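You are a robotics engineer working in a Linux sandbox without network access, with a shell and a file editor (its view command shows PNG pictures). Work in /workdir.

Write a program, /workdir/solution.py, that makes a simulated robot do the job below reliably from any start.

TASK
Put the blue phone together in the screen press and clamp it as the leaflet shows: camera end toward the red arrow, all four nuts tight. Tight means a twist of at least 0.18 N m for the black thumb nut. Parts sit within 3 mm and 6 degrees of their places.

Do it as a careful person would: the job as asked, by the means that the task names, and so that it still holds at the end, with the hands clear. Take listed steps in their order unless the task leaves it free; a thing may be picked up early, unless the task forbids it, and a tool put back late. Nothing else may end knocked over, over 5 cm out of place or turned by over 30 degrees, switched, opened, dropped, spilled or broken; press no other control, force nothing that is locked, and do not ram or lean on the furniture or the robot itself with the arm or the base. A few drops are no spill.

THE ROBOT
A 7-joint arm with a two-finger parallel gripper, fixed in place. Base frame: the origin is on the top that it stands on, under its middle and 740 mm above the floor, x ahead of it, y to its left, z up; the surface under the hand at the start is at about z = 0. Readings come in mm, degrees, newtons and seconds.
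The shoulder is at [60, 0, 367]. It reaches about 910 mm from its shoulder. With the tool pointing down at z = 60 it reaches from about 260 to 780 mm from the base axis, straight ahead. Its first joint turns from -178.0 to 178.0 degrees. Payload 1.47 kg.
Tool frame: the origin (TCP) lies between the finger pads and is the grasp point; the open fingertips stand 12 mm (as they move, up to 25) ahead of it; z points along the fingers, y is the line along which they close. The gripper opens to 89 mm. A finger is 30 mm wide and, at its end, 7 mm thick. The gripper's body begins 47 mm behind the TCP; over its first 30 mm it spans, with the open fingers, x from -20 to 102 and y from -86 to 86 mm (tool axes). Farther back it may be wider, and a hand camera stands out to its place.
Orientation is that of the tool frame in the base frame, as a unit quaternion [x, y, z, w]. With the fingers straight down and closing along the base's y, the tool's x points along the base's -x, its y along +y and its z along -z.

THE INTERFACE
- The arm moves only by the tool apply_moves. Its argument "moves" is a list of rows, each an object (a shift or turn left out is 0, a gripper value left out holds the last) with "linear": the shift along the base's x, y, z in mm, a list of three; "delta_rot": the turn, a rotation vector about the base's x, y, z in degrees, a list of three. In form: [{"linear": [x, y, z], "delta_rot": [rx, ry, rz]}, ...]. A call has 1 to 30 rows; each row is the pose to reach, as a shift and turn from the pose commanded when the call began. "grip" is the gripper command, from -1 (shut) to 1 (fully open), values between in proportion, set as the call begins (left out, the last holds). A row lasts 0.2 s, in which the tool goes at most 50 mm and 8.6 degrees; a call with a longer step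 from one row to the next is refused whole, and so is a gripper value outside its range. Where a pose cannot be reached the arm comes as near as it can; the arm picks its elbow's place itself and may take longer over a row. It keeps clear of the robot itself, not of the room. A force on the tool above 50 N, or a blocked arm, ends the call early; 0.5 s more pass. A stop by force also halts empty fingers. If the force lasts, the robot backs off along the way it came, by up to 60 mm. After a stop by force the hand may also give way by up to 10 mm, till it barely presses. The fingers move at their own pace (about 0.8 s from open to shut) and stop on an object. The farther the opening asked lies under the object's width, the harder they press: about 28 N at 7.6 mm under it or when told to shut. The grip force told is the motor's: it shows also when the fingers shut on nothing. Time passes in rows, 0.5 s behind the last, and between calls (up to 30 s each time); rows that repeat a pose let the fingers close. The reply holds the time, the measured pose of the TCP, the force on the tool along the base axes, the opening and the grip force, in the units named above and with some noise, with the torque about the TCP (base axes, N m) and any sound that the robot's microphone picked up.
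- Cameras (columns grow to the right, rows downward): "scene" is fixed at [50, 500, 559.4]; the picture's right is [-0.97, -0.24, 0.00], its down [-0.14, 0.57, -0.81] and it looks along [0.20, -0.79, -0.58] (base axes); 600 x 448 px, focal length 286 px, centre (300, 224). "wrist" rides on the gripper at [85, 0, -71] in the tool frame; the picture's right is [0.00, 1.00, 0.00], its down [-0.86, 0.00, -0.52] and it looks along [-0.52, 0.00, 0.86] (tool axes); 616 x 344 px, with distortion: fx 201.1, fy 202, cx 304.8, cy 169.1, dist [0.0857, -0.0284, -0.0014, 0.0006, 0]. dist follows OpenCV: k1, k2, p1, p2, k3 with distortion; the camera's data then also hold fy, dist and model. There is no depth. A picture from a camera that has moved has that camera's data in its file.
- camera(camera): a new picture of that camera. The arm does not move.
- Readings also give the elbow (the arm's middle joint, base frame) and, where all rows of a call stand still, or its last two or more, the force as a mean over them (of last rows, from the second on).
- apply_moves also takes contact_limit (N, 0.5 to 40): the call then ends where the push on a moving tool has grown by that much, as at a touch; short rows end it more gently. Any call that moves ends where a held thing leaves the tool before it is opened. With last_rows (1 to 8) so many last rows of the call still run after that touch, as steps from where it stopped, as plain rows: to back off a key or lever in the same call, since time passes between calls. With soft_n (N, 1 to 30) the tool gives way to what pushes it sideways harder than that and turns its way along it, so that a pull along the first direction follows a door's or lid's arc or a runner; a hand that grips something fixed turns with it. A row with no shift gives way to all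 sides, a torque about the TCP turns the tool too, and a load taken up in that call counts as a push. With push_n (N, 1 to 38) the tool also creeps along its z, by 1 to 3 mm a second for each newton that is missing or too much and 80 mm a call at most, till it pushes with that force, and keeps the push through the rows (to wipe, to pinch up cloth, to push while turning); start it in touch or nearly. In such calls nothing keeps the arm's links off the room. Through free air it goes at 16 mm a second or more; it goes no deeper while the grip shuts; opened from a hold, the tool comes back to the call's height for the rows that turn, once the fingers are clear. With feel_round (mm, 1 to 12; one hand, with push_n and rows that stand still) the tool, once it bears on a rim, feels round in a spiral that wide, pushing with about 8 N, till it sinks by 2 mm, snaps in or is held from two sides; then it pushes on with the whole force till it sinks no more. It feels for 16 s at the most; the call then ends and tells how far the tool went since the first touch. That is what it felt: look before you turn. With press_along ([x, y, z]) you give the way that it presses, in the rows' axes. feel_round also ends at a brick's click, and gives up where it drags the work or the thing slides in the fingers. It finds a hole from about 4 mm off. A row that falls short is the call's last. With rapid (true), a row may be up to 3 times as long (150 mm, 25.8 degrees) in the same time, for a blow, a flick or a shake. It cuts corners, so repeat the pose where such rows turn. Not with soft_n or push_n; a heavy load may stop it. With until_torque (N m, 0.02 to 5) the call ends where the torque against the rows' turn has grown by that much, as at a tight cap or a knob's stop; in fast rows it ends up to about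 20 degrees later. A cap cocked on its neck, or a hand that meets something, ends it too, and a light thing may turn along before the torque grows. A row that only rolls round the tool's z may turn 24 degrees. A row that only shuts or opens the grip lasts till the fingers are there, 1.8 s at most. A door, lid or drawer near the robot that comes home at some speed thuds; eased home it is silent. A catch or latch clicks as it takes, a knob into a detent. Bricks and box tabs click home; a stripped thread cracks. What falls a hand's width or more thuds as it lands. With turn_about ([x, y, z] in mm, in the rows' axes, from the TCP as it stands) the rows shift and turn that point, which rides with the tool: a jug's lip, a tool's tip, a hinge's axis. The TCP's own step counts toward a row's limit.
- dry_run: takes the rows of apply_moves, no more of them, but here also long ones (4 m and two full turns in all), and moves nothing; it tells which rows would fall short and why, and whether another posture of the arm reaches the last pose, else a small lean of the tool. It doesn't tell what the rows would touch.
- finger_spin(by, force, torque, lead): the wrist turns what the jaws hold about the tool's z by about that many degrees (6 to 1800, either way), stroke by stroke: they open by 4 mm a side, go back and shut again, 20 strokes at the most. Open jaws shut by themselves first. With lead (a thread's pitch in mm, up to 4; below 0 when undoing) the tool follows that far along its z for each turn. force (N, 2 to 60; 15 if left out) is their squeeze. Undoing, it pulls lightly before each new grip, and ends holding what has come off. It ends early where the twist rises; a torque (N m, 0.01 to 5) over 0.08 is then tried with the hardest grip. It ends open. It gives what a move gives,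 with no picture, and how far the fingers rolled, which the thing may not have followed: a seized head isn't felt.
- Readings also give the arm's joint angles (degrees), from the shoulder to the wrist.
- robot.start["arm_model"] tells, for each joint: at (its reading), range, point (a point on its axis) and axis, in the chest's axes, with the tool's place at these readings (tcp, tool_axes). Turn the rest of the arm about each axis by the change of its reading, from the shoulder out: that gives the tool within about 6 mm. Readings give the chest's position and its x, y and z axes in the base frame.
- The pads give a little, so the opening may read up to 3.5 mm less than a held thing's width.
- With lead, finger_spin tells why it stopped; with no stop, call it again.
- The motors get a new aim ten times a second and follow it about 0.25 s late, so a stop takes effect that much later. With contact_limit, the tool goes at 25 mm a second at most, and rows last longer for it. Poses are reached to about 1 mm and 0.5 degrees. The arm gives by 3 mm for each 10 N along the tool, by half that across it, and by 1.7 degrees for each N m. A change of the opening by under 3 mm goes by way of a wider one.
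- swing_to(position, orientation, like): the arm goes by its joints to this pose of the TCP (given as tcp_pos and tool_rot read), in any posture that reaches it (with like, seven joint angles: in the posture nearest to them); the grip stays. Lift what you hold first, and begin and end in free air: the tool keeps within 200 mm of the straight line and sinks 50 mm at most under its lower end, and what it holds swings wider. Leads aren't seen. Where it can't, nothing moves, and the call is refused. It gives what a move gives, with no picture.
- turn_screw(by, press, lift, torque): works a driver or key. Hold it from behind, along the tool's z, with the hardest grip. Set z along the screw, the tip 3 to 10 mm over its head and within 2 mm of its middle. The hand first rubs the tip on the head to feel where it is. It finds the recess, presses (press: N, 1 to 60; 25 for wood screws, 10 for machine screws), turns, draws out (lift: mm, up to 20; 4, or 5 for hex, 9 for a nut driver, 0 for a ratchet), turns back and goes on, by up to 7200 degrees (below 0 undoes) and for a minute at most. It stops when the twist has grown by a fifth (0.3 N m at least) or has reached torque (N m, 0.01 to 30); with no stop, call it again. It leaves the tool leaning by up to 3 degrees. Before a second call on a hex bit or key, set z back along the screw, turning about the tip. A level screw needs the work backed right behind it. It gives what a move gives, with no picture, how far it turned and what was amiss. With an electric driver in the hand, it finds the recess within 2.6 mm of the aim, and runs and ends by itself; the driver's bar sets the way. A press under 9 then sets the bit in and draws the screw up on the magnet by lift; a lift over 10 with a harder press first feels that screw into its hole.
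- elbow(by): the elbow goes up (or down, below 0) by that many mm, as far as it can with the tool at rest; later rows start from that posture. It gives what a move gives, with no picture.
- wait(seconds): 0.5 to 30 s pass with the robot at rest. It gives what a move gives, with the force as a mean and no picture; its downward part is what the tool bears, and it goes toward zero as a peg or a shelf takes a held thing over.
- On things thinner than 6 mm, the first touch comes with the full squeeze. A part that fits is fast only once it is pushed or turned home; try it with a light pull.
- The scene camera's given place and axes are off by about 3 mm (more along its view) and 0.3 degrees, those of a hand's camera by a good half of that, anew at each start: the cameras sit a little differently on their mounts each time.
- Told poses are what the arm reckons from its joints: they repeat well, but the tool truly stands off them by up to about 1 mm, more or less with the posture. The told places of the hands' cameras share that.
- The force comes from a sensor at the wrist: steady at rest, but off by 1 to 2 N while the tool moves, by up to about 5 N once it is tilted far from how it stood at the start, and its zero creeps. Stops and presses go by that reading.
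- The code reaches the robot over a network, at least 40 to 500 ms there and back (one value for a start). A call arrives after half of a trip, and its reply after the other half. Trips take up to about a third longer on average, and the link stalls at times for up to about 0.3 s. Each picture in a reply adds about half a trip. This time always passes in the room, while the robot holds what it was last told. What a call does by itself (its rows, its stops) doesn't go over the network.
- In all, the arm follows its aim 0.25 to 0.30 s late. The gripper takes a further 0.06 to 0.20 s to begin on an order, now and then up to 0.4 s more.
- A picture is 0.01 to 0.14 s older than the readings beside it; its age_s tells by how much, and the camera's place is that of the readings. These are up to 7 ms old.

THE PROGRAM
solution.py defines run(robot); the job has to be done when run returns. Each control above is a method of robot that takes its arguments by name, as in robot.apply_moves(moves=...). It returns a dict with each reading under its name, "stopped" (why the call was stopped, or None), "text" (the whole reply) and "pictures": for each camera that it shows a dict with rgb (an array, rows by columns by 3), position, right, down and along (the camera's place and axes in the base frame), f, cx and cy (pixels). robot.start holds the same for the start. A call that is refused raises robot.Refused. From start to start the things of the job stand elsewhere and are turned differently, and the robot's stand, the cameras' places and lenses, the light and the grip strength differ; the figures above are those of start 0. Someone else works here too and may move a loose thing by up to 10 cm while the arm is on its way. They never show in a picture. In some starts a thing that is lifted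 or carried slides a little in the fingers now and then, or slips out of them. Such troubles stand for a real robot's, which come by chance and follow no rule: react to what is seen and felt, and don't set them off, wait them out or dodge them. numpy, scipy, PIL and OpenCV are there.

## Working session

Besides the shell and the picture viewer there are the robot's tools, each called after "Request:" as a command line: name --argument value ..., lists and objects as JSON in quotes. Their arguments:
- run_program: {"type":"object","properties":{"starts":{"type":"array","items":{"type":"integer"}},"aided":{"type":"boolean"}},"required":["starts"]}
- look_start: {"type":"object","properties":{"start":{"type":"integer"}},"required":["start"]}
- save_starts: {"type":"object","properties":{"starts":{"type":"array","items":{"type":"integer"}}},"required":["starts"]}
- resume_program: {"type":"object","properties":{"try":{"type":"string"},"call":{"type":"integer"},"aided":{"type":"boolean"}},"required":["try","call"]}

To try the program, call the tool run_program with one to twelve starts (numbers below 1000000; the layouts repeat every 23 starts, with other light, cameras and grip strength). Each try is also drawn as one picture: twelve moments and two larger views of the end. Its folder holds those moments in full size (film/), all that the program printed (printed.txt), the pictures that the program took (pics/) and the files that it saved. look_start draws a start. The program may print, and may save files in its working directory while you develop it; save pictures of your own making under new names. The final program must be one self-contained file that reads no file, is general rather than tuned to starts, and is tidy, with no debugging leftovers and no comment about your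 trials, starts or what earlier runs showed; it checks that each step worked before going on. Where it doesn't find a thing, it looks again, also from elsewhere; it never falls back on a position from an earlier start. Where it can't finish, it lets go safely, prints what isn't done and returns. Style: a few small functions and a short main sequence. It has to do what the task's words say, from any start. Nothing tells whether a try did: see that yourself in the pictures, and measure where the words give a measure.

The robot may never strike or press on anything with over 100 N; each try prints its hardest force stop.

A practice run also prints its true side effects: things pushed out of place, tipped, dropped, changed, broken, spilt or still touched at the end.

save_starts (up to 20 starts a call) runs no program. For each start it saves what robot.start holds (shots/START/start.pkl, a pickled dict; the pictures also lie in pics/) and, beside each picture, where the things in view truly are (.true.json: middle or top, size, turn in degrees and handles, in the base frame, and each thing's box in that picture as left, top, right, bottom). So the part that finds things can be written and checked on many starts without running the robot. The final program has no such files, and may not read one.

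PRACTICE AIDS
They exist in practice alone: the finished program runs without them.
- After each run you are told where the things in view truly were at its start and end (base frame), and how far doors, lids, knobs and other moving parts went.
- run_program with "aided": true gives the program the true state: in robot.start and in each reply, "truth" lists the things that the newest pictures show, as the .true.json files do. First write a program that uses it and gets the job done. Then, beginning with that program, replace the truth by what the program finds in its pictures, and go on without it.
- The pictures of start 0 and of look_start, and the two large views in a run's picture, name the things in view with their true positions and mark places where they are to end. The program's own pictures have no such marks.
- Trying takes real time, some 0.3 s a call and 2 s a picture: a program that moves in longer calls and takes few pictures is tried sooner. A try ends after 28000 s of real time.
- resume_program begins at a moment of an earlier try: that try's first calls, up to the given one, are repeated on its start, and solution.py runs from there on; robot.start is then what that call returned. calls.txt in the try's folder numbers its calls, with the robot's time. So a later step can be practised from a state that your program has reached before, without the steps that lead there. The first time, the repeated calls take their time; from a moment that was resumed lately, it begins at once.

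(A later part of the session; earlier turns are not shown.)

```bash
cd /workdir && cat src/f_grasp.py
```

```text
# ---------------------------------------------------------------- choosing a grasp

@dataclass
class Seat:
    """Where a part belongs, in the frame of the press or of the phone body."""
    kind: Kind
    place: np.ndarray
    holder: Kind = PRESS

    def base(self, bench):
        return next(thing for thing in bench.besides() if thing.kind is self.holder and thing.placed)

    def poses(self, base):
        return base.pose @ self.place @ pose(turn=np.arange(0, 360, self.kind.period or 15)[:, None] * UP)

    def hands(self, base, hold, width):
        """Poses of the hand from which a part held like this is let go."""
        tips = carry(inv(hold), finger_corners(width))[:, 2].min()
        return at(z=max(0, self.kind.rim - tips)) @ self.poses(base) @ inv(hold)


SEATS = [
    *(Seat(BLOCK, at(59 * a, 27.4 * b, 12, np.angle(a + b * 1j, deg=True) - 45)) for a, b in CORNERS),
    Seat(PAD, at(z=12)), Seat(BODY, at(z=20)),
    Seat(BATTERY, at(-13.8, 0, 1.5), BODY), Seat(BOARD, at(39.4, 0, 1.5), BODY),
    Seat(SCREEN, at(z=28)), Seat(PAD, at(z=30.4)), Seat(PLATE, at(z=38.4)),
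    *(Seat(kind, at(86 * a, 40 * b, z)) for kind, z in ((BUFFER, 46.4), (NUT, 55.4)) for a, b in CORNERS)]


@dataclass
class Grasp:
    hand: np.ndarray
    width: float
    opening: float
    direct: bool        # whether the part can go to its seat without being put down on the way
    cost: float


def finger_corners(width, along=(15, -15)):
    return [(x, (width / 2 + 5) * side, tip_depth(width)) for x in along for side in (1, -1)]


@cache
def excess_pitch(kind, pitch):
    """How far from flat a part held at this pitch is let go, as the hand has to stay off the bench."""
    period = 180 if kind.reversible else 360
    pitch = (pitch - 10 + period / 2) % period - period / 2
    return pitch - np.clip(pitch, -46, 46)


def slants(kind, tumbled):
    """Rows of roll, pitch and sideways shift of the fingers on a part, with a cost."""
    if tumbled:
        return [(roll, pitch, shift, abs(roll) / 3 + abs(excess_pitch(kind, pitch)) / 12 + abs(shift) / 8)
                for roll, pitch, shift in product((0, 12, -12), range(-176, 180, 8), (0, 8, -8))]
    level = [(0, shift, (shift / 10) ** 2) for shift in (0, 4, -4, 8, -8, 11.5, -11.5)]
    steep = [(s * pitch, -s * shift, pitch / 10) for s, pitch, shift in product((1, -1), range(4, 57, 4), (0, 7, 12))]
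    return [(roll, pitch, shift, cost + abs(roll) / 3) for roll in (0, 7, -7, 14, -14, 21, -21)
            for pitch, shift, cost in level + steep if not (roll and pitch % 12)]


@cache
def grasp_table(kind, tumbled):
    """For each width: poses of the hand in the part's frame, their costs, and which are square."""
    roll, pitch, shift, cost = np.array(slants(kind, tumbled)).T
    slanted = DOWN @ pose(turn=np.outer(roll, (1, 0, 0))) @ pose(turn=np.outer(pitch, (0, 1, 0)))
    square, table = (roll == 0) & (pitch == 0) & ((shift == 0) | (kind is not NUT)), {}
    for (x, y, bite, direction, width), flip in product(kind.grips + kind.spare_grips * tumbled, (0, 180)):
        height = (kind.shape.slabs[0].foot + kind.shape.height) / 2 if tumbled else bite
        local = (at(x, y, height, direction + flip) @ slanted
                 @ pose(np.outer(shift, (-1, 0, 0)) + (3 * tumbled - tip_depth(width)) * UP))
        if not tumbled:     # fingers that stand over the part stay at the height of their bite
            tips = carry(local, finger_corners(width, np.linspace(-15, 15, 11)))
            local[:, 2, 3] += ((bite - tips[..., 2]) * (kind.shape.outline_distance(tips) < 1)).max(1).clip(0)
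        balls = np.r_[hand_balls(width + 6), hand_balls(width + 12)]
        fits = (kind.shape.distance(carry(local, balls[:, :3])) - balls[:, 3]).min(1) > -0.3
        table.setdefault(width, []).append((local[fits], cost[fits] + (x * x + y * y) / 625, square[fits]))
    return {width: [np.concatenate(column) for column in zip(*rows)] for width, rows in table.items()}


def grip_depth(thing, hands, width):
    """How far the part reaches in between the finger pads, past their rounded edges."""
    x, up = np.array(list(product((0, 5, -5, 9, -9, 12, -12, 13.5, -13.5), np.arange(1.5, 7, 0.4)))).T
    depths = []
    for side in (1, -1):
        points = np.c_[x, np.full(len(x), side * (width / 2 - 2)), tip_depth(width) - up]
        inside = thing.kind.shape.distance(thing.local(carry(hands, points))) < 0
        depths.append((inside * np.minimum(up - 1.2, 15 - abs(x))).max(1))
    return np.min(depths, 0)


def strain(hands):
    """A cost for poses near the limits of the arm."""
    return 4 * ramp(wrist_roll(hands), 135, 160) + ramp(stretch(hands), 632, 644) + 2 * ramp(stretch(hands), 160, 112)


def seat_hands(bench, seat, hold, width):
    """Those poses for letting go at the seat that are in reach and leave the fingers room, best first."""
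    hands = seat.hands(seat.base(bench), hold, width)
    gaps = room(hands, hand_balls(width + 4), [thing for thing in bench.besides() if thing.placed] + bench.screens)
    good = in_reach(hands) & (wrist_roll(hands) < 150) & (gaps > -0.4)
    return hands[good][np.argsort(wrist_roll(hands[good]) - 20 * gaps[good].clip(0, 3))]


def plan_grasp(bench, thing, seat, obstacles, near=None):
    """The best way to take a part, or None; seat is where it is to go next, if anywhere."""
    best, seat = None, None if thing.tumbled else seat
    for width, (local, cost, square) in grasp_table(thing.kind, thing.tumbled and thing.kind.shape.small).items():
        hands = thing.pose @ local
        wanted = grip_depth(thing, hands[square], width).max()
        hands[:, 2, 3] -= np.minimum(carry(hands, finger_corners(width))[..., 2].min(1) - (wanted > 3), 0)
        cost = cost + strain(hands) + thing.tumbled * (180 - tilt_of(hands)) / 40
        cost += 100 * ~(in_reach(hands) & in_reach(hands @ STAND_OFF))
        for failed in bench.failed_grasps:
            same_line = (abs(hands[:, :3, 1] @ failed[:3, 1]) > 0.95) & (norm((hands - failed)[:, :3, 3], axis=1) < 25)
            cost += 3 * ramp(unlike(hands, failed), 30, 5) + 1.5 * same_line
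        if near:
            cost += ramp(unlike(hands, near.hand), 3, 12)
        for batch in np.array_split(np.argsort(cost), len(cost) // 60 + 1):
            if cost[batch[0]] > (best.cost if best else 50):
                break
            depth = grip_depth(thing, hands[batch], width) / wanted
            crowding, openings = crowding_of(bench, hands[batch], width, obstacles)
            totals = cost[batch] + crowding + 8 * ramp(depth, 0.95, 0.35) + 100 * (depth < 0.35)
            for k, total, opening in sorted(zip(batch, totals, openings), key=lambda row: row[1]):
                if total < (best.cost if best else 50):
                    direct = bool(seat and square[k] and len(seat_hands(bench, seat, inv(local[k]), width)))
                    grasp = Grasp(hands[k], width, opening, direct, total + 5 * (not direct))
                    best = grasp if not best or grasp.cost < best.cost else best
    return best


def crowding_of(bench, hands, width, obstacles):
    """For each grasp: a cost for how tight and blind the way in is, and the opening that suits it best."""
    openings, costs = width + np.array([12, 7, 4]), []
    for opening, cost in zip(openings, (0, 0.8, 2.5)):
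        balls = hand_balls(opening)
        gap = np.min([room(hands @ at(z=-back), balls, obstacles) for back in (0, 15, 35)], 0)
        overlap = bench.overlap(hands, balls) + bench.overlap(hands, balls + [0, 0, 0, 4]) / 20
        costs.append(cost + 4 * ramp(gap, 3.5, 0) + 100 * (gap < 0) + 4 * np.sqrt(overlap))
    line_of_sight = np.linspace((10, 0, 8, 4), (50, 0, -52, 4), 6)
    return np.min(costs, 0) + 3 * ramp(bench.overlap(hands, line_of_sight), 0, 1), openings[np.argmin(costs, 0)]


def in_the_way(bench, thing):
    """A loose part that has to be moved before this one can be taken, or None."""
    neighbours = [other for other in bench.loose() if other is not thing and other.sureness > 0.6]
    for other in neighbours:
        rim = thing.local(carry(other.pose, other.kind.shape.rim))
        over = rim[thing.kind.shape.outline_distance(rim) < -2.5]
        if len(over) and over[:, 2].mean() > thing.kind.shape.slabs[0].top / 2 + 1:
            return other
    if neighbours and not plan_grasp(bench, thing, None, bench.besides(thing)):
        grasp = plan_grasp(bench, thing, None, bench.besides(thing, *neighbours))
        if grasp:
            return min(neighbours, key=lambda other: room(grasp.hand[None], hand_balls(grasp.opening), [other])[0])
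    return None


def leaflet_shift(bench, thing, leaflet):
    """How far the leaflet has to slide along its own width to leave room for taking a part."""
    way, others = -np.sign(leaflet.local(thing.pose[:3, 3])[0]), bench.besides(leaflet, *bench.loose())
    most = 115 + way * leaflet.local(bench.homes[leaflet])[0]
    for shift, spare in ((0, 4), (40, 20), (60, 25), (80, 25), (most, 5)):
        moved = Thing(PROP, leaflet.pose @ at(way * (shift - spare)))
        if shift <= most and plan_grasp(bench, thing, None, others + [moved]):
            return way * shift
    return 0


def laying_hand(kind, hold):
    """The pose of the hand that sets a part held like this down at the origin, as flat as it can."""
    hand = DOWN @ inv(hold) if kind.reversible and hold[2, 2] > 0.18 * hold[0, 2] else inv(hold)
    pitch = np.degrees(np.arctan2(hand[2, 0], -hand[2, 2]))
    hand = pose(turn=-excess_pitch(kind, pitch) * hand[:3, 1]) @ hand
    return at(z=-carry(hand @ hold, kind.shape.rim)[:, 2].min()) @ hand


def free_places(arm, bench):
    """Poses of the hand that lay what it holds on a free patch of the bench, best first."""
    size = arm.load.kind.shape.size
    covered = np.any([bench.covered_by(thing) for thing in bench.besides(arm.load, *bench.screens)], 0)
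    space = cv2.distanceTransform((bench.bare & ~covered).astype("u1"), cv2.DIST_L2, 5) * bench.CELL - size
    cells = RANDOM.permutation(np.argwhere(space > min(10, space.max() - 8)))[:1500]
    cells = tuple(np.resize(cells, (1500, 2)).T)
    flat = pose(bench.grid[cells], RANDOM.uniform(-180, 180, (1500, 1)) * UP)
    hands, again = flat @ laying_hand(arm.load.kind, arm.hold), flat @ at(z=25) @ DOWN
    cost = (unlike(hands, arm.hand) / 150 + 3 * ramp(space[cells], 40, 10) + 3 * ramp(wrist_roll(hands), 100, 150)
            + 5 * ramp(abs(stretch(again) - 410), 130, 230) + 5 * ramp(abs(stretch(hands) - 410), 130, 230))
    if arm.load.kind.period == 360:
        cost += 3 * ramp(abs(wrist_roll(again) - 90), 30, 70)
    good = in_reach(hands) & (room(hands, hand_balls(89), bench.besides(arm.load)) > 8)
    return hands[good][np.argsort(cost[good])][:40:8]
```

```bash
cd /workdir && cat src/g_handle.py src/z_hooks.py
```

```text
# ---------------------------------------------------------------- handling parts


def look_down_on(arm, bench, thing):
    roll = np.clip(to_polar(arm.hand)[3], -60, 60) + RANDOM.uniform(-25, 25)
    return look_at(arm, bench, thing.pose[:3, 3], 130 + 1.2 * thing.kind.shape.size, roll)


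def inspect(arm, bench, thing):
    """Looks down on where a part was last seen; returns the view, and the part as it lies now."""
    view, found, count = look_down_on(arm, bench, thing), thing, len(bench.loose(thing.kind))
    if not bench.astray(thing):
        take_stock(bench, view, thing.pose[:3, 3] * (1 - UP), 125)
        found = min(bench.loose(thing.kind), key=lambda other: apart(thing, other), default=None)
    if found and apart(thing, found) < 20:
        if measure(found, [view], bench.besides(found)) > SURE:
            bench.unmap(found)
            return view, found
        bench.things.remove(found)
    if len(bench.loose(thing.kind)) < count and (thing.sureness > 0.62 or bench.astray(thing)):
        raise Lost(thing, "is gone")
    raise Setback(f"the {thing.kind.name} is not where it seemed to be")


def choose(arm, bench, seat):
    """The loose part to use for a seat: one that has gone astray, else the surest and handiest."""
    def effort(thing):
        grasp = plan_grasp(bench, thing, seat, bench.besides(thing))
        doubt = ramp(thing.sureness, 0.75, 0.5)
        return min(grasp.cost if grasp else 15, 15) + 40 * doubt - 100 * bench.astray(thing)

    return min(bench.loose(seat.kind), key=effort)


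def close_in(arm, bench, thing, seat, views):
    """Brings the open hand to just short of a part, measuring it again there; returns the grasp."""
    others, last = bench.besides(thing), None
    for _ in range(6):
        grasp = plan_grasp(bench, thing, seat, others, last)
        if not grasp:
            break
        if last and unlike(grasp.hand, last.hand) < 9:
            return grasp
        with bench.trying(grasp):
            arm.set_fingers(grasp.opening)
            if travel(arm, bench, [grasp.hand @ STAND_OFF], then=inv(STAND_OFF)) is None:
                bench.failed_grasps.append(grasp.hand)
                continue
            views, last, now = views[-1:] + [arm.look()], grasp, copy(thing)
            if min(measure(now, views, others), refine(now, views[-1:], STILL, others).sureness) < 0.4:
                raise Setback(f"the {thing.kind.name} has moved")
        thing.pose = now.pose
    raise Setback(f"no way to take the {thing.kind.name}")


def pick(arm, bench, thing, grasp):
    """Goes in, feeling for the ground if the part is thin, closes the fingers and lifts."""
    if abs(arm.opening - grasp.opening) > 2:
        arm.set_fingers(grasp.opening)
    arm.follow([grasp.hand @ STAND_OFF, *line(grasp.hand @ STAND_OFF, grasp.hand, 3.5)], contact_limit=4)
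    on_top = thing.kind is BOARD and grasp.width < 30
    if arm.arrived and (on_top or carry(thing.pose, thing.kind.shape.rim)[:, 2].max() < 6.5):
        swing = tip_depth(grasp.width) - tip_depth(arm.opening)
        arm.move(at(z=-swing - 3.5) @ grasp.hand, step=0.6, contact_limit=2)
        arm.settle(at(z=swing) @ arm.hand, (1, 1, 0.25))
    elif arm.arrived:
        arm.settle(grasp.hand, (1 if thing.kind.period else 0.3, 1, 0.5))
    if (arm.hand - grasp.hand)[2, 3] < 2.5:
        arm.set_fingers(grasp.width - 10)
        if -4 < arm.opening - grasp.width < 2:
            arm.load, arm.hold = thing, inv(grasp.hand) @ thing.pose
            arm.hold[[0, 2], 3] -= carry(inv(grasp.hand), arm.hand[:3, 3])[[0, 2]]
            if any(arm.move(lifted, step=5, contact_limit=12) for lifted in [at(z=14) @ arm.aim] * 2):
                return
        arm.load = None
        arm.set_fingers(grasp.opening)
    bench.failed_grasps.append(grasp.hand)
    arm.move(grasp.hand @ STAND_OFF)
    raise Setback(f"the fingers missed the {thing.kind.name}")


def check_hold(arm):
    """Measures how the part sits in the fingers now; returns the view."""
    view = arm.look()
    from_hand = copy(view)
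    from_hand.hand = at()
    turn = 0.4 if arm.load.kind.period else 0.01
    same, slid = Thing(arm.load.kind, arm.hold), Thing(arm.load.kind, arm.hold)
    same.sureness = fit_edges(same, [from_hand], [1, 0.2, 0.15, 0.1, 0.1, turn])
    search_pose(slid, [from_hand], np.array([3.5, 0.3, 3, 0.5, 6, turn]), ignore="pale")
    slid.sureness = fit_edges(slid, [from_hand], [3, 0.2, 3, 0.5, 4, turn])
    before, after = (from_hand.project(slid.kind.shape.rim, hold) for hold in (arm.hold, slid.pose))
    has_slid = slid.sureness > same.sureness + 0.1 and np.median(norm(after - before, axis=1)) > 3
    arm.hold = slid.pose if has_slid else same.pose
    arm.load.pose = arm.hand @ arm.hold
    if has_slid:
        raise Setback(f"the {slid.kind.name} has slid in the fingers")
    return view


def release(arm, bench):
    """Opens the fingers as far as there is room, and draws the hand back."""
    thing, arm.load = arm.load, None
    gaps = [gap for gap in (12, 7) if room(arm.hand[None], hand_balls(arm.opening + gap), bench.besides(thing))[0] > 0]
    arm.set_fingers(arm.opening + max(gaps, default=4.5))
    arm.move(arm.aim @ STAND_OFF, step=12)


def put_aside(arm, bench):
    """Lays the held part on a free patch of the bench."""
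    above = travel(arm, bench, at(z=22) @ free_places(arm, bench), lower=22)
    if above is None:
        raise Setback(f"no place to put the {arm.load.kind.name} down")
    arm.move(at(z=-26) @ above, step=2.5, contact_limit=3)
    thing = arm.load
    release(arm, bench)
    if thing.tumbled:
        raise Lost(thing, "may have toppled")


def slide_leaflet(arm, bench, leaflet, shift):
    """Pushes a leaflet sideways by its edge with the shut fingers, and looks where it stands then."""
    way = np.sign(shift)
    push = [*leaflet.pose[:3, 0] * (shift + 22 * way), 0, 0, 0]
    starts = np.array([leaflet.pose @ pose((-247 * way, y, 0), (lean, slant, 0)) @ DOWN @ at(z=-8, yaw=roll)
                       for slant, y, lean, roll in product((0, -20, 20), (0, -50), (-25, -5, -40), (0, 180))])
    good = True
    for hands in (starts, pose(push[:3]) @ starts):
        good &= in_reach(hands) & (strain(hands) < 0.5) & bench.clears(hands, hand_balls(0), 40)
        good &= room(hands, hand_balls(0), bench.besides(leaflet)) > 10
    good &= room(starts, hand_balls(0), [leaflet]) > 12
    arm.set_fingers(0)
    start = travel(arm, bench, starts[good][:6])
    if start is None:
        raise Setback("the leaflet's edge is out of reach")
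    arm.move(nudge(start, push), step=4, contact_limit=10)
    gone = between(start, arm.hand)[:3] - 22 * way * leaflet.pose[:3, 0]
    arm.move(nudge(start, [*gone, 0, 0, 0]), step=10)
    arm.move(arm.aim @ at(z=-60))
    leaflet.pose = pose(gone) @ leaflet.pose
    nearby = nudge(leaflet.pose, RANDOM.normal(size=(6000, 6)) * [12, 12, 0, 0, 0, 3])
    leaflet.pose = fit_leaflet(nearby, look_round(arm, bench, carry(leaflet.pose, (0, -150, 0)), 380) or [arm.look()])


def make_room(arm, bench, thing):
    """Slides a leaflet aside if it keeps the hand from the part; returns whether it had to."""
    leaflet = min(bench.homes, key=lambda other: apart(thing, other))
    shift = leaflet_shift(bench, thing, leaflet) if apart(thing, leaflet) < 400 else 0
    if abs(shift) > 10:
        slide_leaflet(arm, bench, leaflet, shift)
    return abs(shift) > 10


def put_leaflets_back(arm, bench):
    for (leaflet, home), _ in product(bench.homes.items(), range(3)):
        with suppress(Setback):
            if abs(leaflet.local(home)[0]) > 12:
                slide_leaflet(arm, bench, leaflet, leaflet.local(home)[0])
    if any(norm(leaflet.local(home)) > 40 for leaflet, home in bench.homes.items()):
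        print("Not done: put the leaflet back.")


def aim_at_seat(arm, bench, seat):
    """From a picture of the held part over its seat: the pose of the hand that seats it."""
    view, known = check_hold(arm), seat.base(bench)
    base = copy(known)
    fit_edges(base, [view], [0.3, 0.3, 0.1, 0.02, 0.02, 0.05], bench.besides(known), windows=(2, 1.5, 1, 1))
    hands = seat.hands(base, arm.hold, arm.opening)
    return hands[unlike(hands, arm.hand).argmin()]


def insert(arm, bench, seat):
    """Carries the held part over its seat and lowers it in, feeling for the way if it catches."""
    kind = seat.kind
    hands = seat_hands(bench, seat, arm.hold, arm.opening)[:3]
    clear = kind.mouth + 9 - (hands @ arm.hold)[:, 2, 3].min(initial=kind.mouth)
    if travel(arm, bench, at(z=clear) @ hands, lower=clear) is None:
        raise Setback(f"the {kind.name} does not get to its place as it is held")
    for _ in range(3):
        goal = aim_at_seat(arm, bench, seat)
        arm.move(at(z=clear - 3) @ goal, contact_limit=6)
        if seat.holder is BODY:
            arm.move(goal, step=2, contact_limit=3)
            return arm.settle(goal, (0.2, 0.4, 0.5))
        arm.move(at(z=-2) @ goal, step=2, contact_limit=4)
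        if kind is NUT:
            return None
        if (arm.hand - goal)[2, 3] > 1.5:
            arm.follow([arm.aim] * 3, push_n=8, feel_round=3)
        if (arm.hand - goal)[2, 3] < 2.2:
            return None
        arm.move(at(z=clear + (goal - arm.hand)[2, 3]) @ arm.hand, step=6)
    raise Setback(f"the {kind.name} does not go in")


def press_home(arm, bench, seat):
    """Feels with shut fingers whether a part is down in the phone body, and works it in if it is not."""
    top = seat.poses(seat.base(bench))[0] @ at(z=seat.kind.shape.rim[:, 2].max())
    hands = top @ pose(tip_depth(0) * UP, np.array([[90], [-90], [0], [180]]) * UP) @ DOWN
    arm.set_fingers(0)
    above = travel(arm, bench, at(z=14) @ hands[np.argsort(wrist_roll(hands) + [0, 0, 99, 99])], lower=14)
    if above is None:
        return False
    goal = at(z=-14) @ above
    for _ in range(4):
        empty = arm.move(at(z=-3.7) @ goal, step=1.2, contact_limit=2.5)
        down = (arm.hand - goal)[2, 3] < 1.5
        if not down:
            arm.follow([arm.aim] * 3, push_n=5, feel_round=3)
        arm.follow([at(z=8) @ arm.aim, above])
        if down:
            return not empty
    return False


def spin_tight(arm):
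    """Turns the nut under the hand until the twist says that it is tight; returns whether it does."""
    arm.load, lowest = None, arm.hand[2, 3] - 10
    for _ in range(7):
        arm.note(arm.robot.finger_spin(by=1800, lead=1.0, torque=TIGHT))
        tight = "torque asked" in (arm.stopped or "")
        if arm.opening < 33:
            arm.set_fingers(38)
        if tight or arm.hand[2, 3] < lowest:
            break
    clear = arm.aim @ STAND_OFF
    arm.follow([*line(arm.aim, clear, 12), *line(clear, nudge(clear, [0, 0, 0, 0, 0, arm.joints[6]]), 12)])
    arm.lift_elbow()
    return tight


def tighten(arm, bench, seat):
    """Puts the fingers round a nut that is on its post, and turns it tight."""
    hands = seat_hands(bench, seat, inv(at(z=3 + tip_depth(26)) @ DOWN), 26)
    arm.set_fingers(38)
    above = travel(arm, bench, hands[:3] @ STAND_OFF, then=inv(STAND_OFF))
    return above is not None and arm.move(above @ inv(STAND_OFF), step=4, contact_limit=4) and spin_tight(arm)


def misfit(arm, bench, thing, seat):
    """Looks at a part from two sides; returns its offset from the seat, 1 being as much as is allowed."""
    views, base = [arm.look(), look_down_on(arm, bench, thing)], seat.base(bench)
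    if measure(thing, views, bench.besides(thing, bench.press)) < 0.4:
        return np.inf
    off = min((between(place, thing.pose) for place in seat.poses(base)), key=norm)
    return max(norm(off[:3]) / 2.6, norm(off[3:5]) / 5, abs(off[5]) / 5 * bool(thing.kind.period))


def is_seated(arm, bench, thing, seat):
    """Whether the part is in its seat; one that is nearly there is helped in."""
    off = misfit(arm, bench, thing, seat)
    if seat.holder is BODY:
        return off < 2.5 and press_home(arm, bench, seat)
    if seat.kind is NUT and 1 < off < 2.2:
        return tighten(arm, bench, seat) and misfit(arm, bench, thing, seat) < 1
    return off < 1


def bring(arm, bench, thing, seat):
    """Takes a part to its seat, or else one step nearer: to a handier place, or clear of its neighbour."""
    view, thing = inspect(arm, bench, thing)
    if make_room(arm, bench, thing):
        view, thing = inspect(arm, bench, thing)
    blocker = in_the_way(bench, thing)
    if blocker:
        view, thing = inspect(arm, bench, blocker)
    grasp = close_in(arm, bench, thing, None if blocker else seat, [view])
    pick(arm, bench, thing, grasp)
    if not grasp.direct:
        return put_aside(arm, bench)
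    insert(arm, bench, seat)
    if seat.kind is NUT:
        spin_tight(arm)
    else:
        release(arm, bench)
    thing.pose[2, 3] = seat.poses(seat.base(bench))[0, 2, 3]


def fill(arm, bench, seat):
    """Gets a part into a seat, going by what is seen after each step and each setback."""
    reason = "it does not sit right"
    for _ in range(16):
        if not bench.loose(seat.kind):
            search(arm, bench, seat.kind)
        try:
            if arm.load:
                put_aside(arm, bench)
            thing = choose(arm, bench, seat)
            if bench.on_press(thing) and not thing.tumbled and is_seated(arm, bench, thing, seat):
                thing.placed = True
                return
            bring(arm, bench, thing, seat)
        except Lost as lost:
            reason, bench.things = lost, [thing for thing in bench.things if thing is not lost.thing]
            may_drop_in = lost.thing.kind is seat.kind and not seat.kind.shape.small
            search_near(arm, bench, lost.thing.kind, lost.thing.pose[:3, 3], seat.poses(seat.base(bench))[:may_drop_in])
        except (Setback, arm.robot.Refused) as setback:
            reason = setback
    raise Setback(reason)


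def check_nut(arm, bench, seat):
    """Tries a nut once more, now that the others bear on the plate too."""
    for _ in range(3):
        with suppress(Setback, arm.robot.Refused):
            if tighten(arm, bench, seat):
                return
    raise Setback("a nut does not come tight")


def withdraw(arm, bench):
    """Lays down what is still held, and takes the hand away from the work."""
    for _ in range(3):
        with suppress(Setback):
            if arm.load:
                put_aside(arm, bench)
    with suppress(Setback):
        if arm.load:
            arm.move(at(z=-arm.aim[2, 3]) @ arm.aim, step=4, contact_limit=3)
            release(arm, bench)
        put_leaflets_back(arm, bench)
        look_at(arm, bench, bench.press.pose[:3, 3], 320)


def run(robot):
    arm, bench = Arm(robot), None
    steps = [(fill, seat, f"fit a {seat.kind.name}") for seat in SEATS]
    steps += [(check_nut, seat, "try a nut for tightness") for seat in SEATS if seat.kind is NUT]
    try:
        bench = find_press(arm)
        gauge_press(arm, bench)
        survey(arm, bench)
        while steps:
            action, seat, _ = steps[0]
            action(arm, bench, seat)
            steps.pop(0)
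        print("The phone is assembled and clamped.")
    except (Setback, robot.Refused) as setback:
        print(f"Stopped: {setback}. Not done: {', '.join(name for _, _, name in steps)}.")
    if bench:
        withdraw(arm, bench)


# ================= DEV HOOKS
import pickle, time, traceback
np.set_printoptions(precision=1,suppress=True,linewidth=200)
_S={'views':[], 'arm':None,'bench':None,'n':0}
_T0=time.time();_LOG=open('log.txt','w')
def L(*a):
    print(f"[{_S['n']}]",*a,file=_LOG,flush=True)
def tw(T):
    return f"({T[0,3]:.1f},{T[1,3]:.1f},{T[2,3]:.1f} y{yaw_of(T):.1f} t{tilt_of(T):.1f})"
def _fmt(x):
    if isinstance(x,Thing): return f"{x.kind.name.split()[-1]}{tw(x.pose)}s{x.sureness:.2f}"
    if isinstance(x,Kind): return x.name
    if isinstance(x,np.ndarray): return tw(x) if x.shape==(4,4) else str(x) if x.size<7 else f'arr{x.shape}'
    if isinstance(x,(Arm,Bench,View)): return ''
    if isinstance(x,(list,tuple)): return '['+' '.join(_fmt(y) for y in x[:4])+']'
    if isinstance(x,float): return f'{x:.2f}'
    if hasattr(x,'__dataclass_fields__'): return '{'+' '.join(k+'='+_fmt(getattr(x,k)) for k in x.__dataclass_fields__)+'}'
    return str(x)
class _Rob:
    def __init__(s,r): s._r=r; s.start=r.start; s.Refused=r.Refused
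    def __getattr__(s,n):
        def f(**k):
            if _S['n']-_S.get('fill',_S['n'])>330: raise RuntimeError('dev cap')
            r=getattr(s._r,n)(**k);_S['n']+=1;_S['reply']=r
            if n=='dry_run':
                if not r["text"].startswith("every row"): L('   dry',r['text'][:200])
            elif n!='camera':
                L('   ',n,len(k.get('moves',[])),{a:(round(b,2) if isinstance(b,float) else b) for a,b in k.items() if a!='moves'},r['time_s'],r['tcp_pos'],'F',r['wrist_force'],'op',r['opening'],r['finger_force'],'j57',*[int(r['joint angles'][k]) for k in (4,6)],'el',r['elbow'][2],r['text'].split('time_s')[0][:150],*[t[:110].replace('\n','; ') for t in r['text'].split('chest axes')[1].split('\n',1)[1:]])
            return r
        return f
def _snap():
    b=_S['bench']
    return [(t.kind.name,t.pose.copy(),t.sureness,t.placed) for t in b.fixed+b.things] if b else []
_look=Arm.look
def _look2(s):
    if _S['views']: _S['views'][-1]['after']=_snap()
    v=_look(s);v.n=_S['n']
    _S['views'].append(dict(n=_S['n'],hand=v.hand,mount=v.mount,op=s.opening,before=_snap(),hold=s.hold if s.load else None,load=s.load and s.load.kind.name,truth=_S['reply'].get('truth')));L('   look',tw(v.pose));return v
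Arm.look=_look2
_binit=Bench.__init__
def _binit2(s,*a): _binit(s,*a);_S['bench']=s;L('bench',_fmt(a[0]),[(tw(inv(a[0].pose)@l.pose@at(y=-150))) for l in a[1]])
Bench.__init__=_binit2
def _wrap(name,loud=False):
    g=globals()
    if name not in g: return
    f=g[name]
    def w(*a,**k):
        if name=='fill': _S['fill']=_S['n']
        L('>',name,*[_fmt(x) for x in a],k or '');t=time.process_time()
        try: r=f(*a,**k)
        except Exception as e:
            L('!',name,repr(e))
            if loud: print(f"[{_S['n']}]",e)
            raise
        L('<',name,_fmt(r),*[_fmt(x) for x in a if isinstance(x,Thing)],f'cpu {time.process_time()-t:.1f}');return r
    g[name]=w
for _n in 'slide_leaflet leaflet_shift gauge_press survey plan_grasp misfit untwist press_home spin_tight release inspect close_in pick put_aside insert aim_at_seat search_near search find_attitude tighten in_the_way fill'.split(): _wrap(_n)
_si=Setback.__init__
def _si2(s,m):
    _si(s,m)
    if isinstance(m,str) and 'no place to look' not in m: print(f"[{_S['n']}]",m)
Setback.__init__=_si2
_ch=check_hold
def check_hold(arm):
    h=arm.hold;v=_ch(arm);L('   hold',tw(h),'change',between(h,arm.hold))
    for t in _S['reply'].get('truth') or []:
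        c=t.get('centre',t.get('middle'))
        if c and arm.load.kind.name in t['name'] and norm(c-arm.load.pose[:3,3])<30: L('   true',c,t['yaw'],t['tilt'],t['foot_top_z'],'mine',tw(arm.load.pose))
    return v
_run=run
def run(robot):
    try: _run(_Rob(robot))
    except Exception: print(traceback.format_exc()[-500:])
    b=_S['bench']
    if _S['views']: _S['views'][-1]['after']=_snap()
    if b:
        for t in b.things: L('end',_fmt(t),tw(inv(b.press.pose)@t.pose),t.placed)
    pickle.dump(dict(views=_S['views'],bare=b and b.bare,heights=b and b.heights.astype('u1'),grid0=b and b.grid[0,0]),open('state.pkl','wb'))
    print('calls',_S['n'],'pics',len(_S['views']),'cpu %.0f'%time.process_time(),'wall %.0f'%(time.time()-_T0))
```

```bash
cd /workdir && cat lg.sh lv.py mv.py tr.py && ls runs/023_start3 runs/023_start14
```

```text
#!/bin/bash
# lg.sh RUN from to [width]
awk -v a=$2 -v b=$3 '{n=substr($1,2)+0; if (n>=a && n<=b) print}' runs/$1/log.txt | grep -v -e 'plan_grasp' -e in_the_way -e '> aim_at' -e 'release' -e recover -e 'dry every row' -e 'try_to' -e '> close_in' -e '> pick' -e '> inspect' -e "'grip': 1.0" -e '> misfit' -e ' fill' -e '> insert' -e '< put_' -e '< insert' | sed -e 's/apply_moves/mv/; s/(the readings are from after the stop); the commanded pose is now the measured one//; s/ \+/ /g; s/{kind=[^}]*}//; s/contact_limit/cl/; s/stops so far: [0-9]*, the hardest at [0-9]* N;\?//; s/the force on the tool changed by as much as was asked.*/touch/; s/ el [0-9.]*//; s/ cpu.*//; s/, /,/g; s/stopped in //' | cut -c1-${4:-190}
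"""lv.py RUN n1 n2 ... : overlays of logged views (after-state). options via env SC (scale), CROP=x,y,z,size"""
from off import *
import sys
ALLK={k.name:k for k in (*PARTS,PRESS,PROP,WALL,STAND)}
@cache
def state(run):
    S=pickle.load(open(f'runs/{run}/state.pkl','rb'))
    for k,m in enumerate(S['views']): m['k']=k
    return S
def getview(run,m):
    f=sorted(glob.glob(f'runs/{run}/pics/*_wrist.png'),key=lambda f:int(os.path.basename(f).split('_')[0]))[m['k']-len(state(run)['views'])]
    return View(loadpic(f),m['hand'],m['mount'],m['op'])
def ths(snap): return [Thing(ALLK[n],p,s,pl) for n,p,s,pl in snap]
def show(run,m,sc=2,which='after',box=None):
    v=getview(run,m);T=ths(m[which]);P=[t for t in T if t.kind in PARTS or t.kind is PRESS]
    im=overlay(v,P,sc=sc,others=[t for t in T if t.kind is not PLATE])
    for t in P:
        u=v.project(t.pose[:3,3])*sc
        if abs(u).max()<5000: cv2.putText(im,'%s %d'%(t.kind.name.split()[-1][:3],t.sureness*100),(int(u[0])+12,int(u[1])-12),0,.45,(255,0,255),1)
    if box: im=im[int(box[1]*sc):int(box[3]*sc),int(box[0]*sc):int(box[2]*sc)].copy()
    cv2.putText(im,f'{run} {m["n"]}',(3,14),0,.5,(0,255,255),1)
    return im
def chart(run):
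    S=state(run);im=cv2.cvtColor(cv2.resize(255-S['clutter'],None,fx=2,fy=2),8)
    for t in ths(S['views'][-1]['after']):
        for p in carry(t.pose,t.kind.shape.rim): cv2.circle(im,tuple(((p-S['grid0'])[:2]/2).astype(int).tolist()),0,(0,0,255) if t.sureness<.6 else (0,160,0))
    return im[::-1]
if __name__=='__main__':
    run=sys.argv[1];S=state(run);sc=float(os.environ.get('SC',1.5));box=os.environ.get('BOX');box=box and eval(box)
    ims=[show(run,min(S['views'],key=lambda m:abs(m['n']-int(n))),sc,os.environ.get('W','before'),box) for n in sys.argv[2:]]
    mont(ims,min(len(ims),int(os.environ.get('C',2))),'tmp/a.png')
class FakeArm:
    def __init__(s,m): s.hand=s.aim=m['hand'];s.mount=m['mount'];s.opening=m['op'];s.load=None;s.hold=m['hold']
def restore(run,n=None,which='after'):
    S=state(run);m=S['views'][-1] if n is None else min(S['views'],key=lambda m:abs(m['n']-n));T=ths(m[which])
    b=Bench(T[0],[t for t in T if t.kind is PROP]);b.things=[t for t in T if t.kind in PARTS];b.press.placed=True
    if 'heights' in S: b.bare=S['bare'];b.heights=S['heights'].astype('f4')
    else:
        vs,k=survey_views(run);now=b.things;b.things=[t for t in ths([x for x in S['views'] if x['n']<=k][-1]['after']) if t.kind in PARTS];b.map_clutter(vs);b.things=now
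    a=FakeArm(m)
    if m['load']: a.load=min((t for t in b.things if t.kind.name==m['load']),key=lambda t:norm((t.pose-a.hand)[:3,3]))
    return a,b,m
def survey_views(run):
    import re
    s=open(f'runs/{run}/log.txt').read();a=int(re.search(r'\[(\d+)\] > survey',s)[1]);b=int(re.search(r'\[(\d+)\] < survey',s)[1])
    return [getview(run,m) for m in state(run)['views'] if a<m['n']<=b],b
"""mv.py run:n[:x,y] ... crops round the image middle; env SC,C,W,H(alf sizes)"""
from lv import *
sc=float(os.environ.get('SC',1.6));hx,hy=eval(os.environ.get('H','125,95'));ims=[]
for s in sys.argv[1:]:
    run,n,*c=s.split(':');run=[os.path.basename(r) for r in glob.glob('runs/0'+run.replace('s','_start'))][0]
    m=min(state(run)['views'],key=lambda m:abs(m['n']-int(n)));x,y=eval(c[0]) if c else (305,max(hy,115))
    ims.append(cv2.resize(show(run,m,sc,os.environ.get('W','after'),(x-hx,y-hy,x+hx,y+hy)),(int(2*hx*sc),int(2*hy*sc))))
mont(ims,min(len(ims),int(os.environ.get('C',4))),'tmp/a.png')
"""tr.py RUN kind n... : truth vs mine at views"""
from lv import *
run=sys.argv[1];k=KINDS[sys.argv[2]]
for n in sys.argv[3:]:
    m=max((m for m in state(run)['views'] if m['n']<=int(n)),key=lambda m:m['n'])
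    T=[t for t in ths(m['after']) if t.kind is k]
    if not T: print(m['n'],'none');continue
    g=min(T,key=lambda t:norm((t.pose-m['hand'])[:2,3]));c=carry(g.pose,(0,0,k.shape.height/2));z=carry(g.pose,k.shape.rim)[:,2]
    print(m['n'],'mine',c.round(1),'yaw %.0f tilt %.0f z %.1f..%.1f s%.2f'%(yaw_of(g.pose),tilt_of(g.pose),z.min(),z.max(),g.sureness),'true',[(t['centre'],t['yaw'],t['tilt'],t['foot_top_z']) for t in m['truth'] or [] if k.name in t['name'] and norm(t['centre']-c)<40])
runs/023_start14:
calls.txt
film
film.png
log.txt
pics
printed.txt
solution.py
state.pkl

runs/023_start3:
calls.txt
film
film.png
log.txt
pics
printed.txt
solution.py
state.pkl
```

```bash
cd /workdir && grep -n "^\[[0-9]*\] [<>!]" runs/023_start3/log.txt | grep -v plan_grasp | cut -c1-170 | tail -90
```

```text
262:[185] < insert None cpu 0.2
263:[185] > release   
266:[187] < release None cpu 0.0
271:[187] > misfit   block(212.9,86.0,12.0 y-179.9 t0.6)s0.91 {kind=corner block place=(59.0,-27.4,12.0 y-90.0 t0.0) holder=press} 
273:[188] > untwist   
277:[192] < untwist None cpu 0.1
282:[197] < misfit 0.23 block(213.0,85.6,12.1 y-179.9 t0.0)s0.58 cpu 0.7
283:[197] < fill None cpu 4.6
284:[197] > fill   {kind=corner block place=(-59.0,27.4,12.0 y90.0 t0.0) holder=press} 
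287:[197] > inspect   block(524.6,401.7,0.3 y-2.4 t0.0)s0.84 
292:[202] < inspect [ block(523.7,401.9,-0.1 y-2.8 t0.0)s0.84] block(524.6,401.7,0.3 y-2.4 t0.0)s0.84 cpu 2.6
293:[202] > leaflet_shift  block(523.7,401.9,-0.1 y-2.8 t0.0)s0.84 prop(549.5,130.0,130.0 y-87.1 t60.2)s0.00 
296:[202] < leaflet_shift 0.00 block(523.7,401.9,-0.1 y-2.8 t0.0)s0.84 prop(549.5,130.0,130.0 y-87.1 t60.2)s0.00 cpu 0.2
297:[202] > in_the_way  block(523.7,401.9,-0.1 y-2.8 t0.0)s0.84 
300:[202] < in_the_way None block(523.7,401.9,-0.1 y-2.8 t0.0)s0.84 cpu 0.3
301:[202] > close_in   block(523.7,401.9,-0.1 y-2.8 t0.0)s0.84 {kind=corner block place=(-59.0,27.4,12.0 y90.0 t0.0) holder=press} [] 
310:[207] < close_in {hand=(523.9,399.8,30.5 y87.3 t180.0) width=28 opening=40 direct=True cost=1.59} block(524.0,401.8,-0.3 y-2.7 t0.0)s0.84 cpu 0.8
311:[207] > pick   block(524.0,401.8,-0.3 y-2.7 t0.0)s0.84 {hand=(523.9,399.8,30.5 y87.3 t180.0) width=28 opening=40 direct=True cost=1.59} 
315:[210] < pick None block(523.9,401.7,13.4 y-2.4 t0.3)s0.84 cpu 0.0
316:[210] > insert   {kind=corner block place=(-59.0,27.4,12.0 y90.0 t0.0) holder=press} 
319:[213] > aim_at_seat   {kind=corner block place=(-59.0,27.4,12.0 y90.0 t0.0) holder=press} 
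323:[214] < aim_at_seat (267.5,203.1,42.7 y90.1 t180.0) cpu 0.1
327:[217] < insert None cpu 0.3
328:[217] > release   
331:[219] < release None cpu 0.0
334:[219] > misfit   block(267.6,203.3,12.0 y1.2 t0.3)s0.84 {kind=corner block place=(-59.0,27.4,12.0 y90.0 t0.0) holder=press} 
339:[224] < misfit 0.28 block(267.7,203.7,12.2 y0.8 t0.0)s0.52 cpu 0.7
340:[224] < fill None cpu 5.0
341:[224] > fill   {kind=press pad place=(0.0,0.0,12.0 y0.0 t0.0) holder=press} 
346:[224] > inspect   pad(242.0,308.1,-0.1 y166.4 t0.0)s0.98 
349:[227] < inspect [ pad(242.0,307.9,-0.2 y166.2 t0.0)s0.99] pad(242.0,308.1,-0.1 y166.4 t0.0)s0.98 cpu 2.2
350:[227] > leaflet_shift  pad(242.0,307.9,-0.2 y166.2 t0.0)s0.99 prop(549.5,130.0,130.0 y-87.1 t60.2)s0.00 
353:[227] < leaflet_shift 0.00 pad(242.0,307.9,-0.2 y166.2 t0.0)s0.99 prop(549.5,130.0,130.0 y-87.1 t60.2)s0.00 cpu 0.4
354:[227] > in_the_way  pad(242.0,307.9,-0.2 y166.2 t0.0)s0.99 
357:[227] < in_the_way None pad(242.0,307.9,-0.2 y166.2 t0.0)s0.99 cpu 0.5
358:[227] > close_in   pad(242.0,307.9,-0.2 y166.2 t0.0)s0.99 {kind=press pad place=(0.0,0.0,12.0 y0.0 t0.0) holder=press} [] 
367:[232] < close_in {hand=(241.8,307.8,22.4 y166.3 t180.0) width=57 opening=69 direct=True cost=0.00} pad(241.8,307.8,-0.6 y166.3 t0.0)s0.99 cpu 0.4
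368:[232] > pick   pad(241.8,307.8,-0.6 y166.3 t0.0)s0.99 {hand=(241.8,307.8,22.4 y166.3 t180.0) width=57 opening=69 direct=True cost=0.00} 
372:[235] < pick None pad(242.5,307.5,13.1 y166.2 t0.4)s0.99 cpu 0.0
373:[235] > insert   {kind=press pad place=(0.0,0.0,12.0 y0.0 t0.0) holder=press} 
376:[238] > aim_at_seat   {kind=press pad place=(0.0,0.0,12.0 y0.0 t0.0) holder=press} 
380:[239] < aim_at_seat (240.1,145.4,35.3 y90.1 t179.9) cpu 0.1
383:[241] < insert None cpu 0.8
384:[241] > release   
387:[243] < release None cpu 0.0
392:[243] > misfit   pad(241.2,144.7,12.0 y90.4 t0.1)s0.99 {kind=press pad place=(0.0,0.0,12.0 y0.0 t0.0) holder=press} 
397:[248] < misfit 0.30 pad(240.5,144.8,11.6 y90.4 t0.0)s0.88 cpu 0.6
398:[248] < fill None cpu 5.2
399:[248] > fill   {kind=phone body place=(0.0,0.0,20.0 y0.0 t0.0) holder=press} 
400:[248] > search   phone body 
401:[248] > search_near   phone body [252.8 156.8  -0. ] 
409:[258] < search_near None cpu 2.2
410:[258] > search_near   phone body [389.3 290.7   0. ] 
417:[267] < search_near None cpu 2.3
418:[267] > search_near   phone body [72.6  0.8 -0. ] 
421:[270] < search_near None cpu 2.0
422:[270] > search_near   phone body [394.3 -20.1  -0. ] 
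430:[280] < search_near None cpu 2.6
431:[280] > search_near   phone body [ 83.2 309.5   0. ] 
438:[289] < search_near None cpu 2.1
439:[289] > search_near   phone body [-59.1 133.   -0. ] 
483:[334] < search_near None cpu 46.3
484:[334] > search_near   phone body [ 232.1 -155.    -0. ] 
607:[459] < search_near None cpu 10.8
608:[459] > search_near   phone body [554.5 149.3  -0. ] 
616:[469] < search_near None cpu 2.0
617:[469] > search_near   phone body [231.6 462.6   0. ] 
625:[479] < search_near None cpu 1.3
626:[479] > search_near   phone body [ -65.  -156.2   -0. ] 
639:[494] < search_near None cpu 1.8
640:[494] > search_near   phone body [552.4 447.1   0. ] 
650:[506] < search_near None cpu 4.7
651:[506] > search_near   phone body [-60.4 463.5   0. ] 
660:[517] < search_near None cpu 1.5
661:[517] > search_near   phone body [ 556.2 -171.8   -0. ] 
669:[527] < search_near None cpu 2.2
670:[527] > search_near   phone body [ 71.9 465.9   0. ] 
677:[536] < search_near None cpu 1.3
678:[536] > search_near   phone body [386.1 456.5   0. ] 
685:[545] < search_near None cpu 1.3
686:[545] > search_near   phone body [550.2 291.8   0. ] 
693:[554] < search_near None cpu 1.8
694:[554] > search_near   phone body [243.7 299.5   0. ] 
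701:[563] < search_near None cpu 1.6
702:[563] > search_near   phone body [-59.3 307.8   0. ] 
709:[572] < search_near None cpu 1.3
710:[572] > search_near   phone body [ 82.4 137.1  -0. ] 
716:[579] ! search_near RuntimeError('dev cap')
717:[579] ! search RuntimeError('dev cap')
718:[579] ! fill RuntimeError('dev cap')
```

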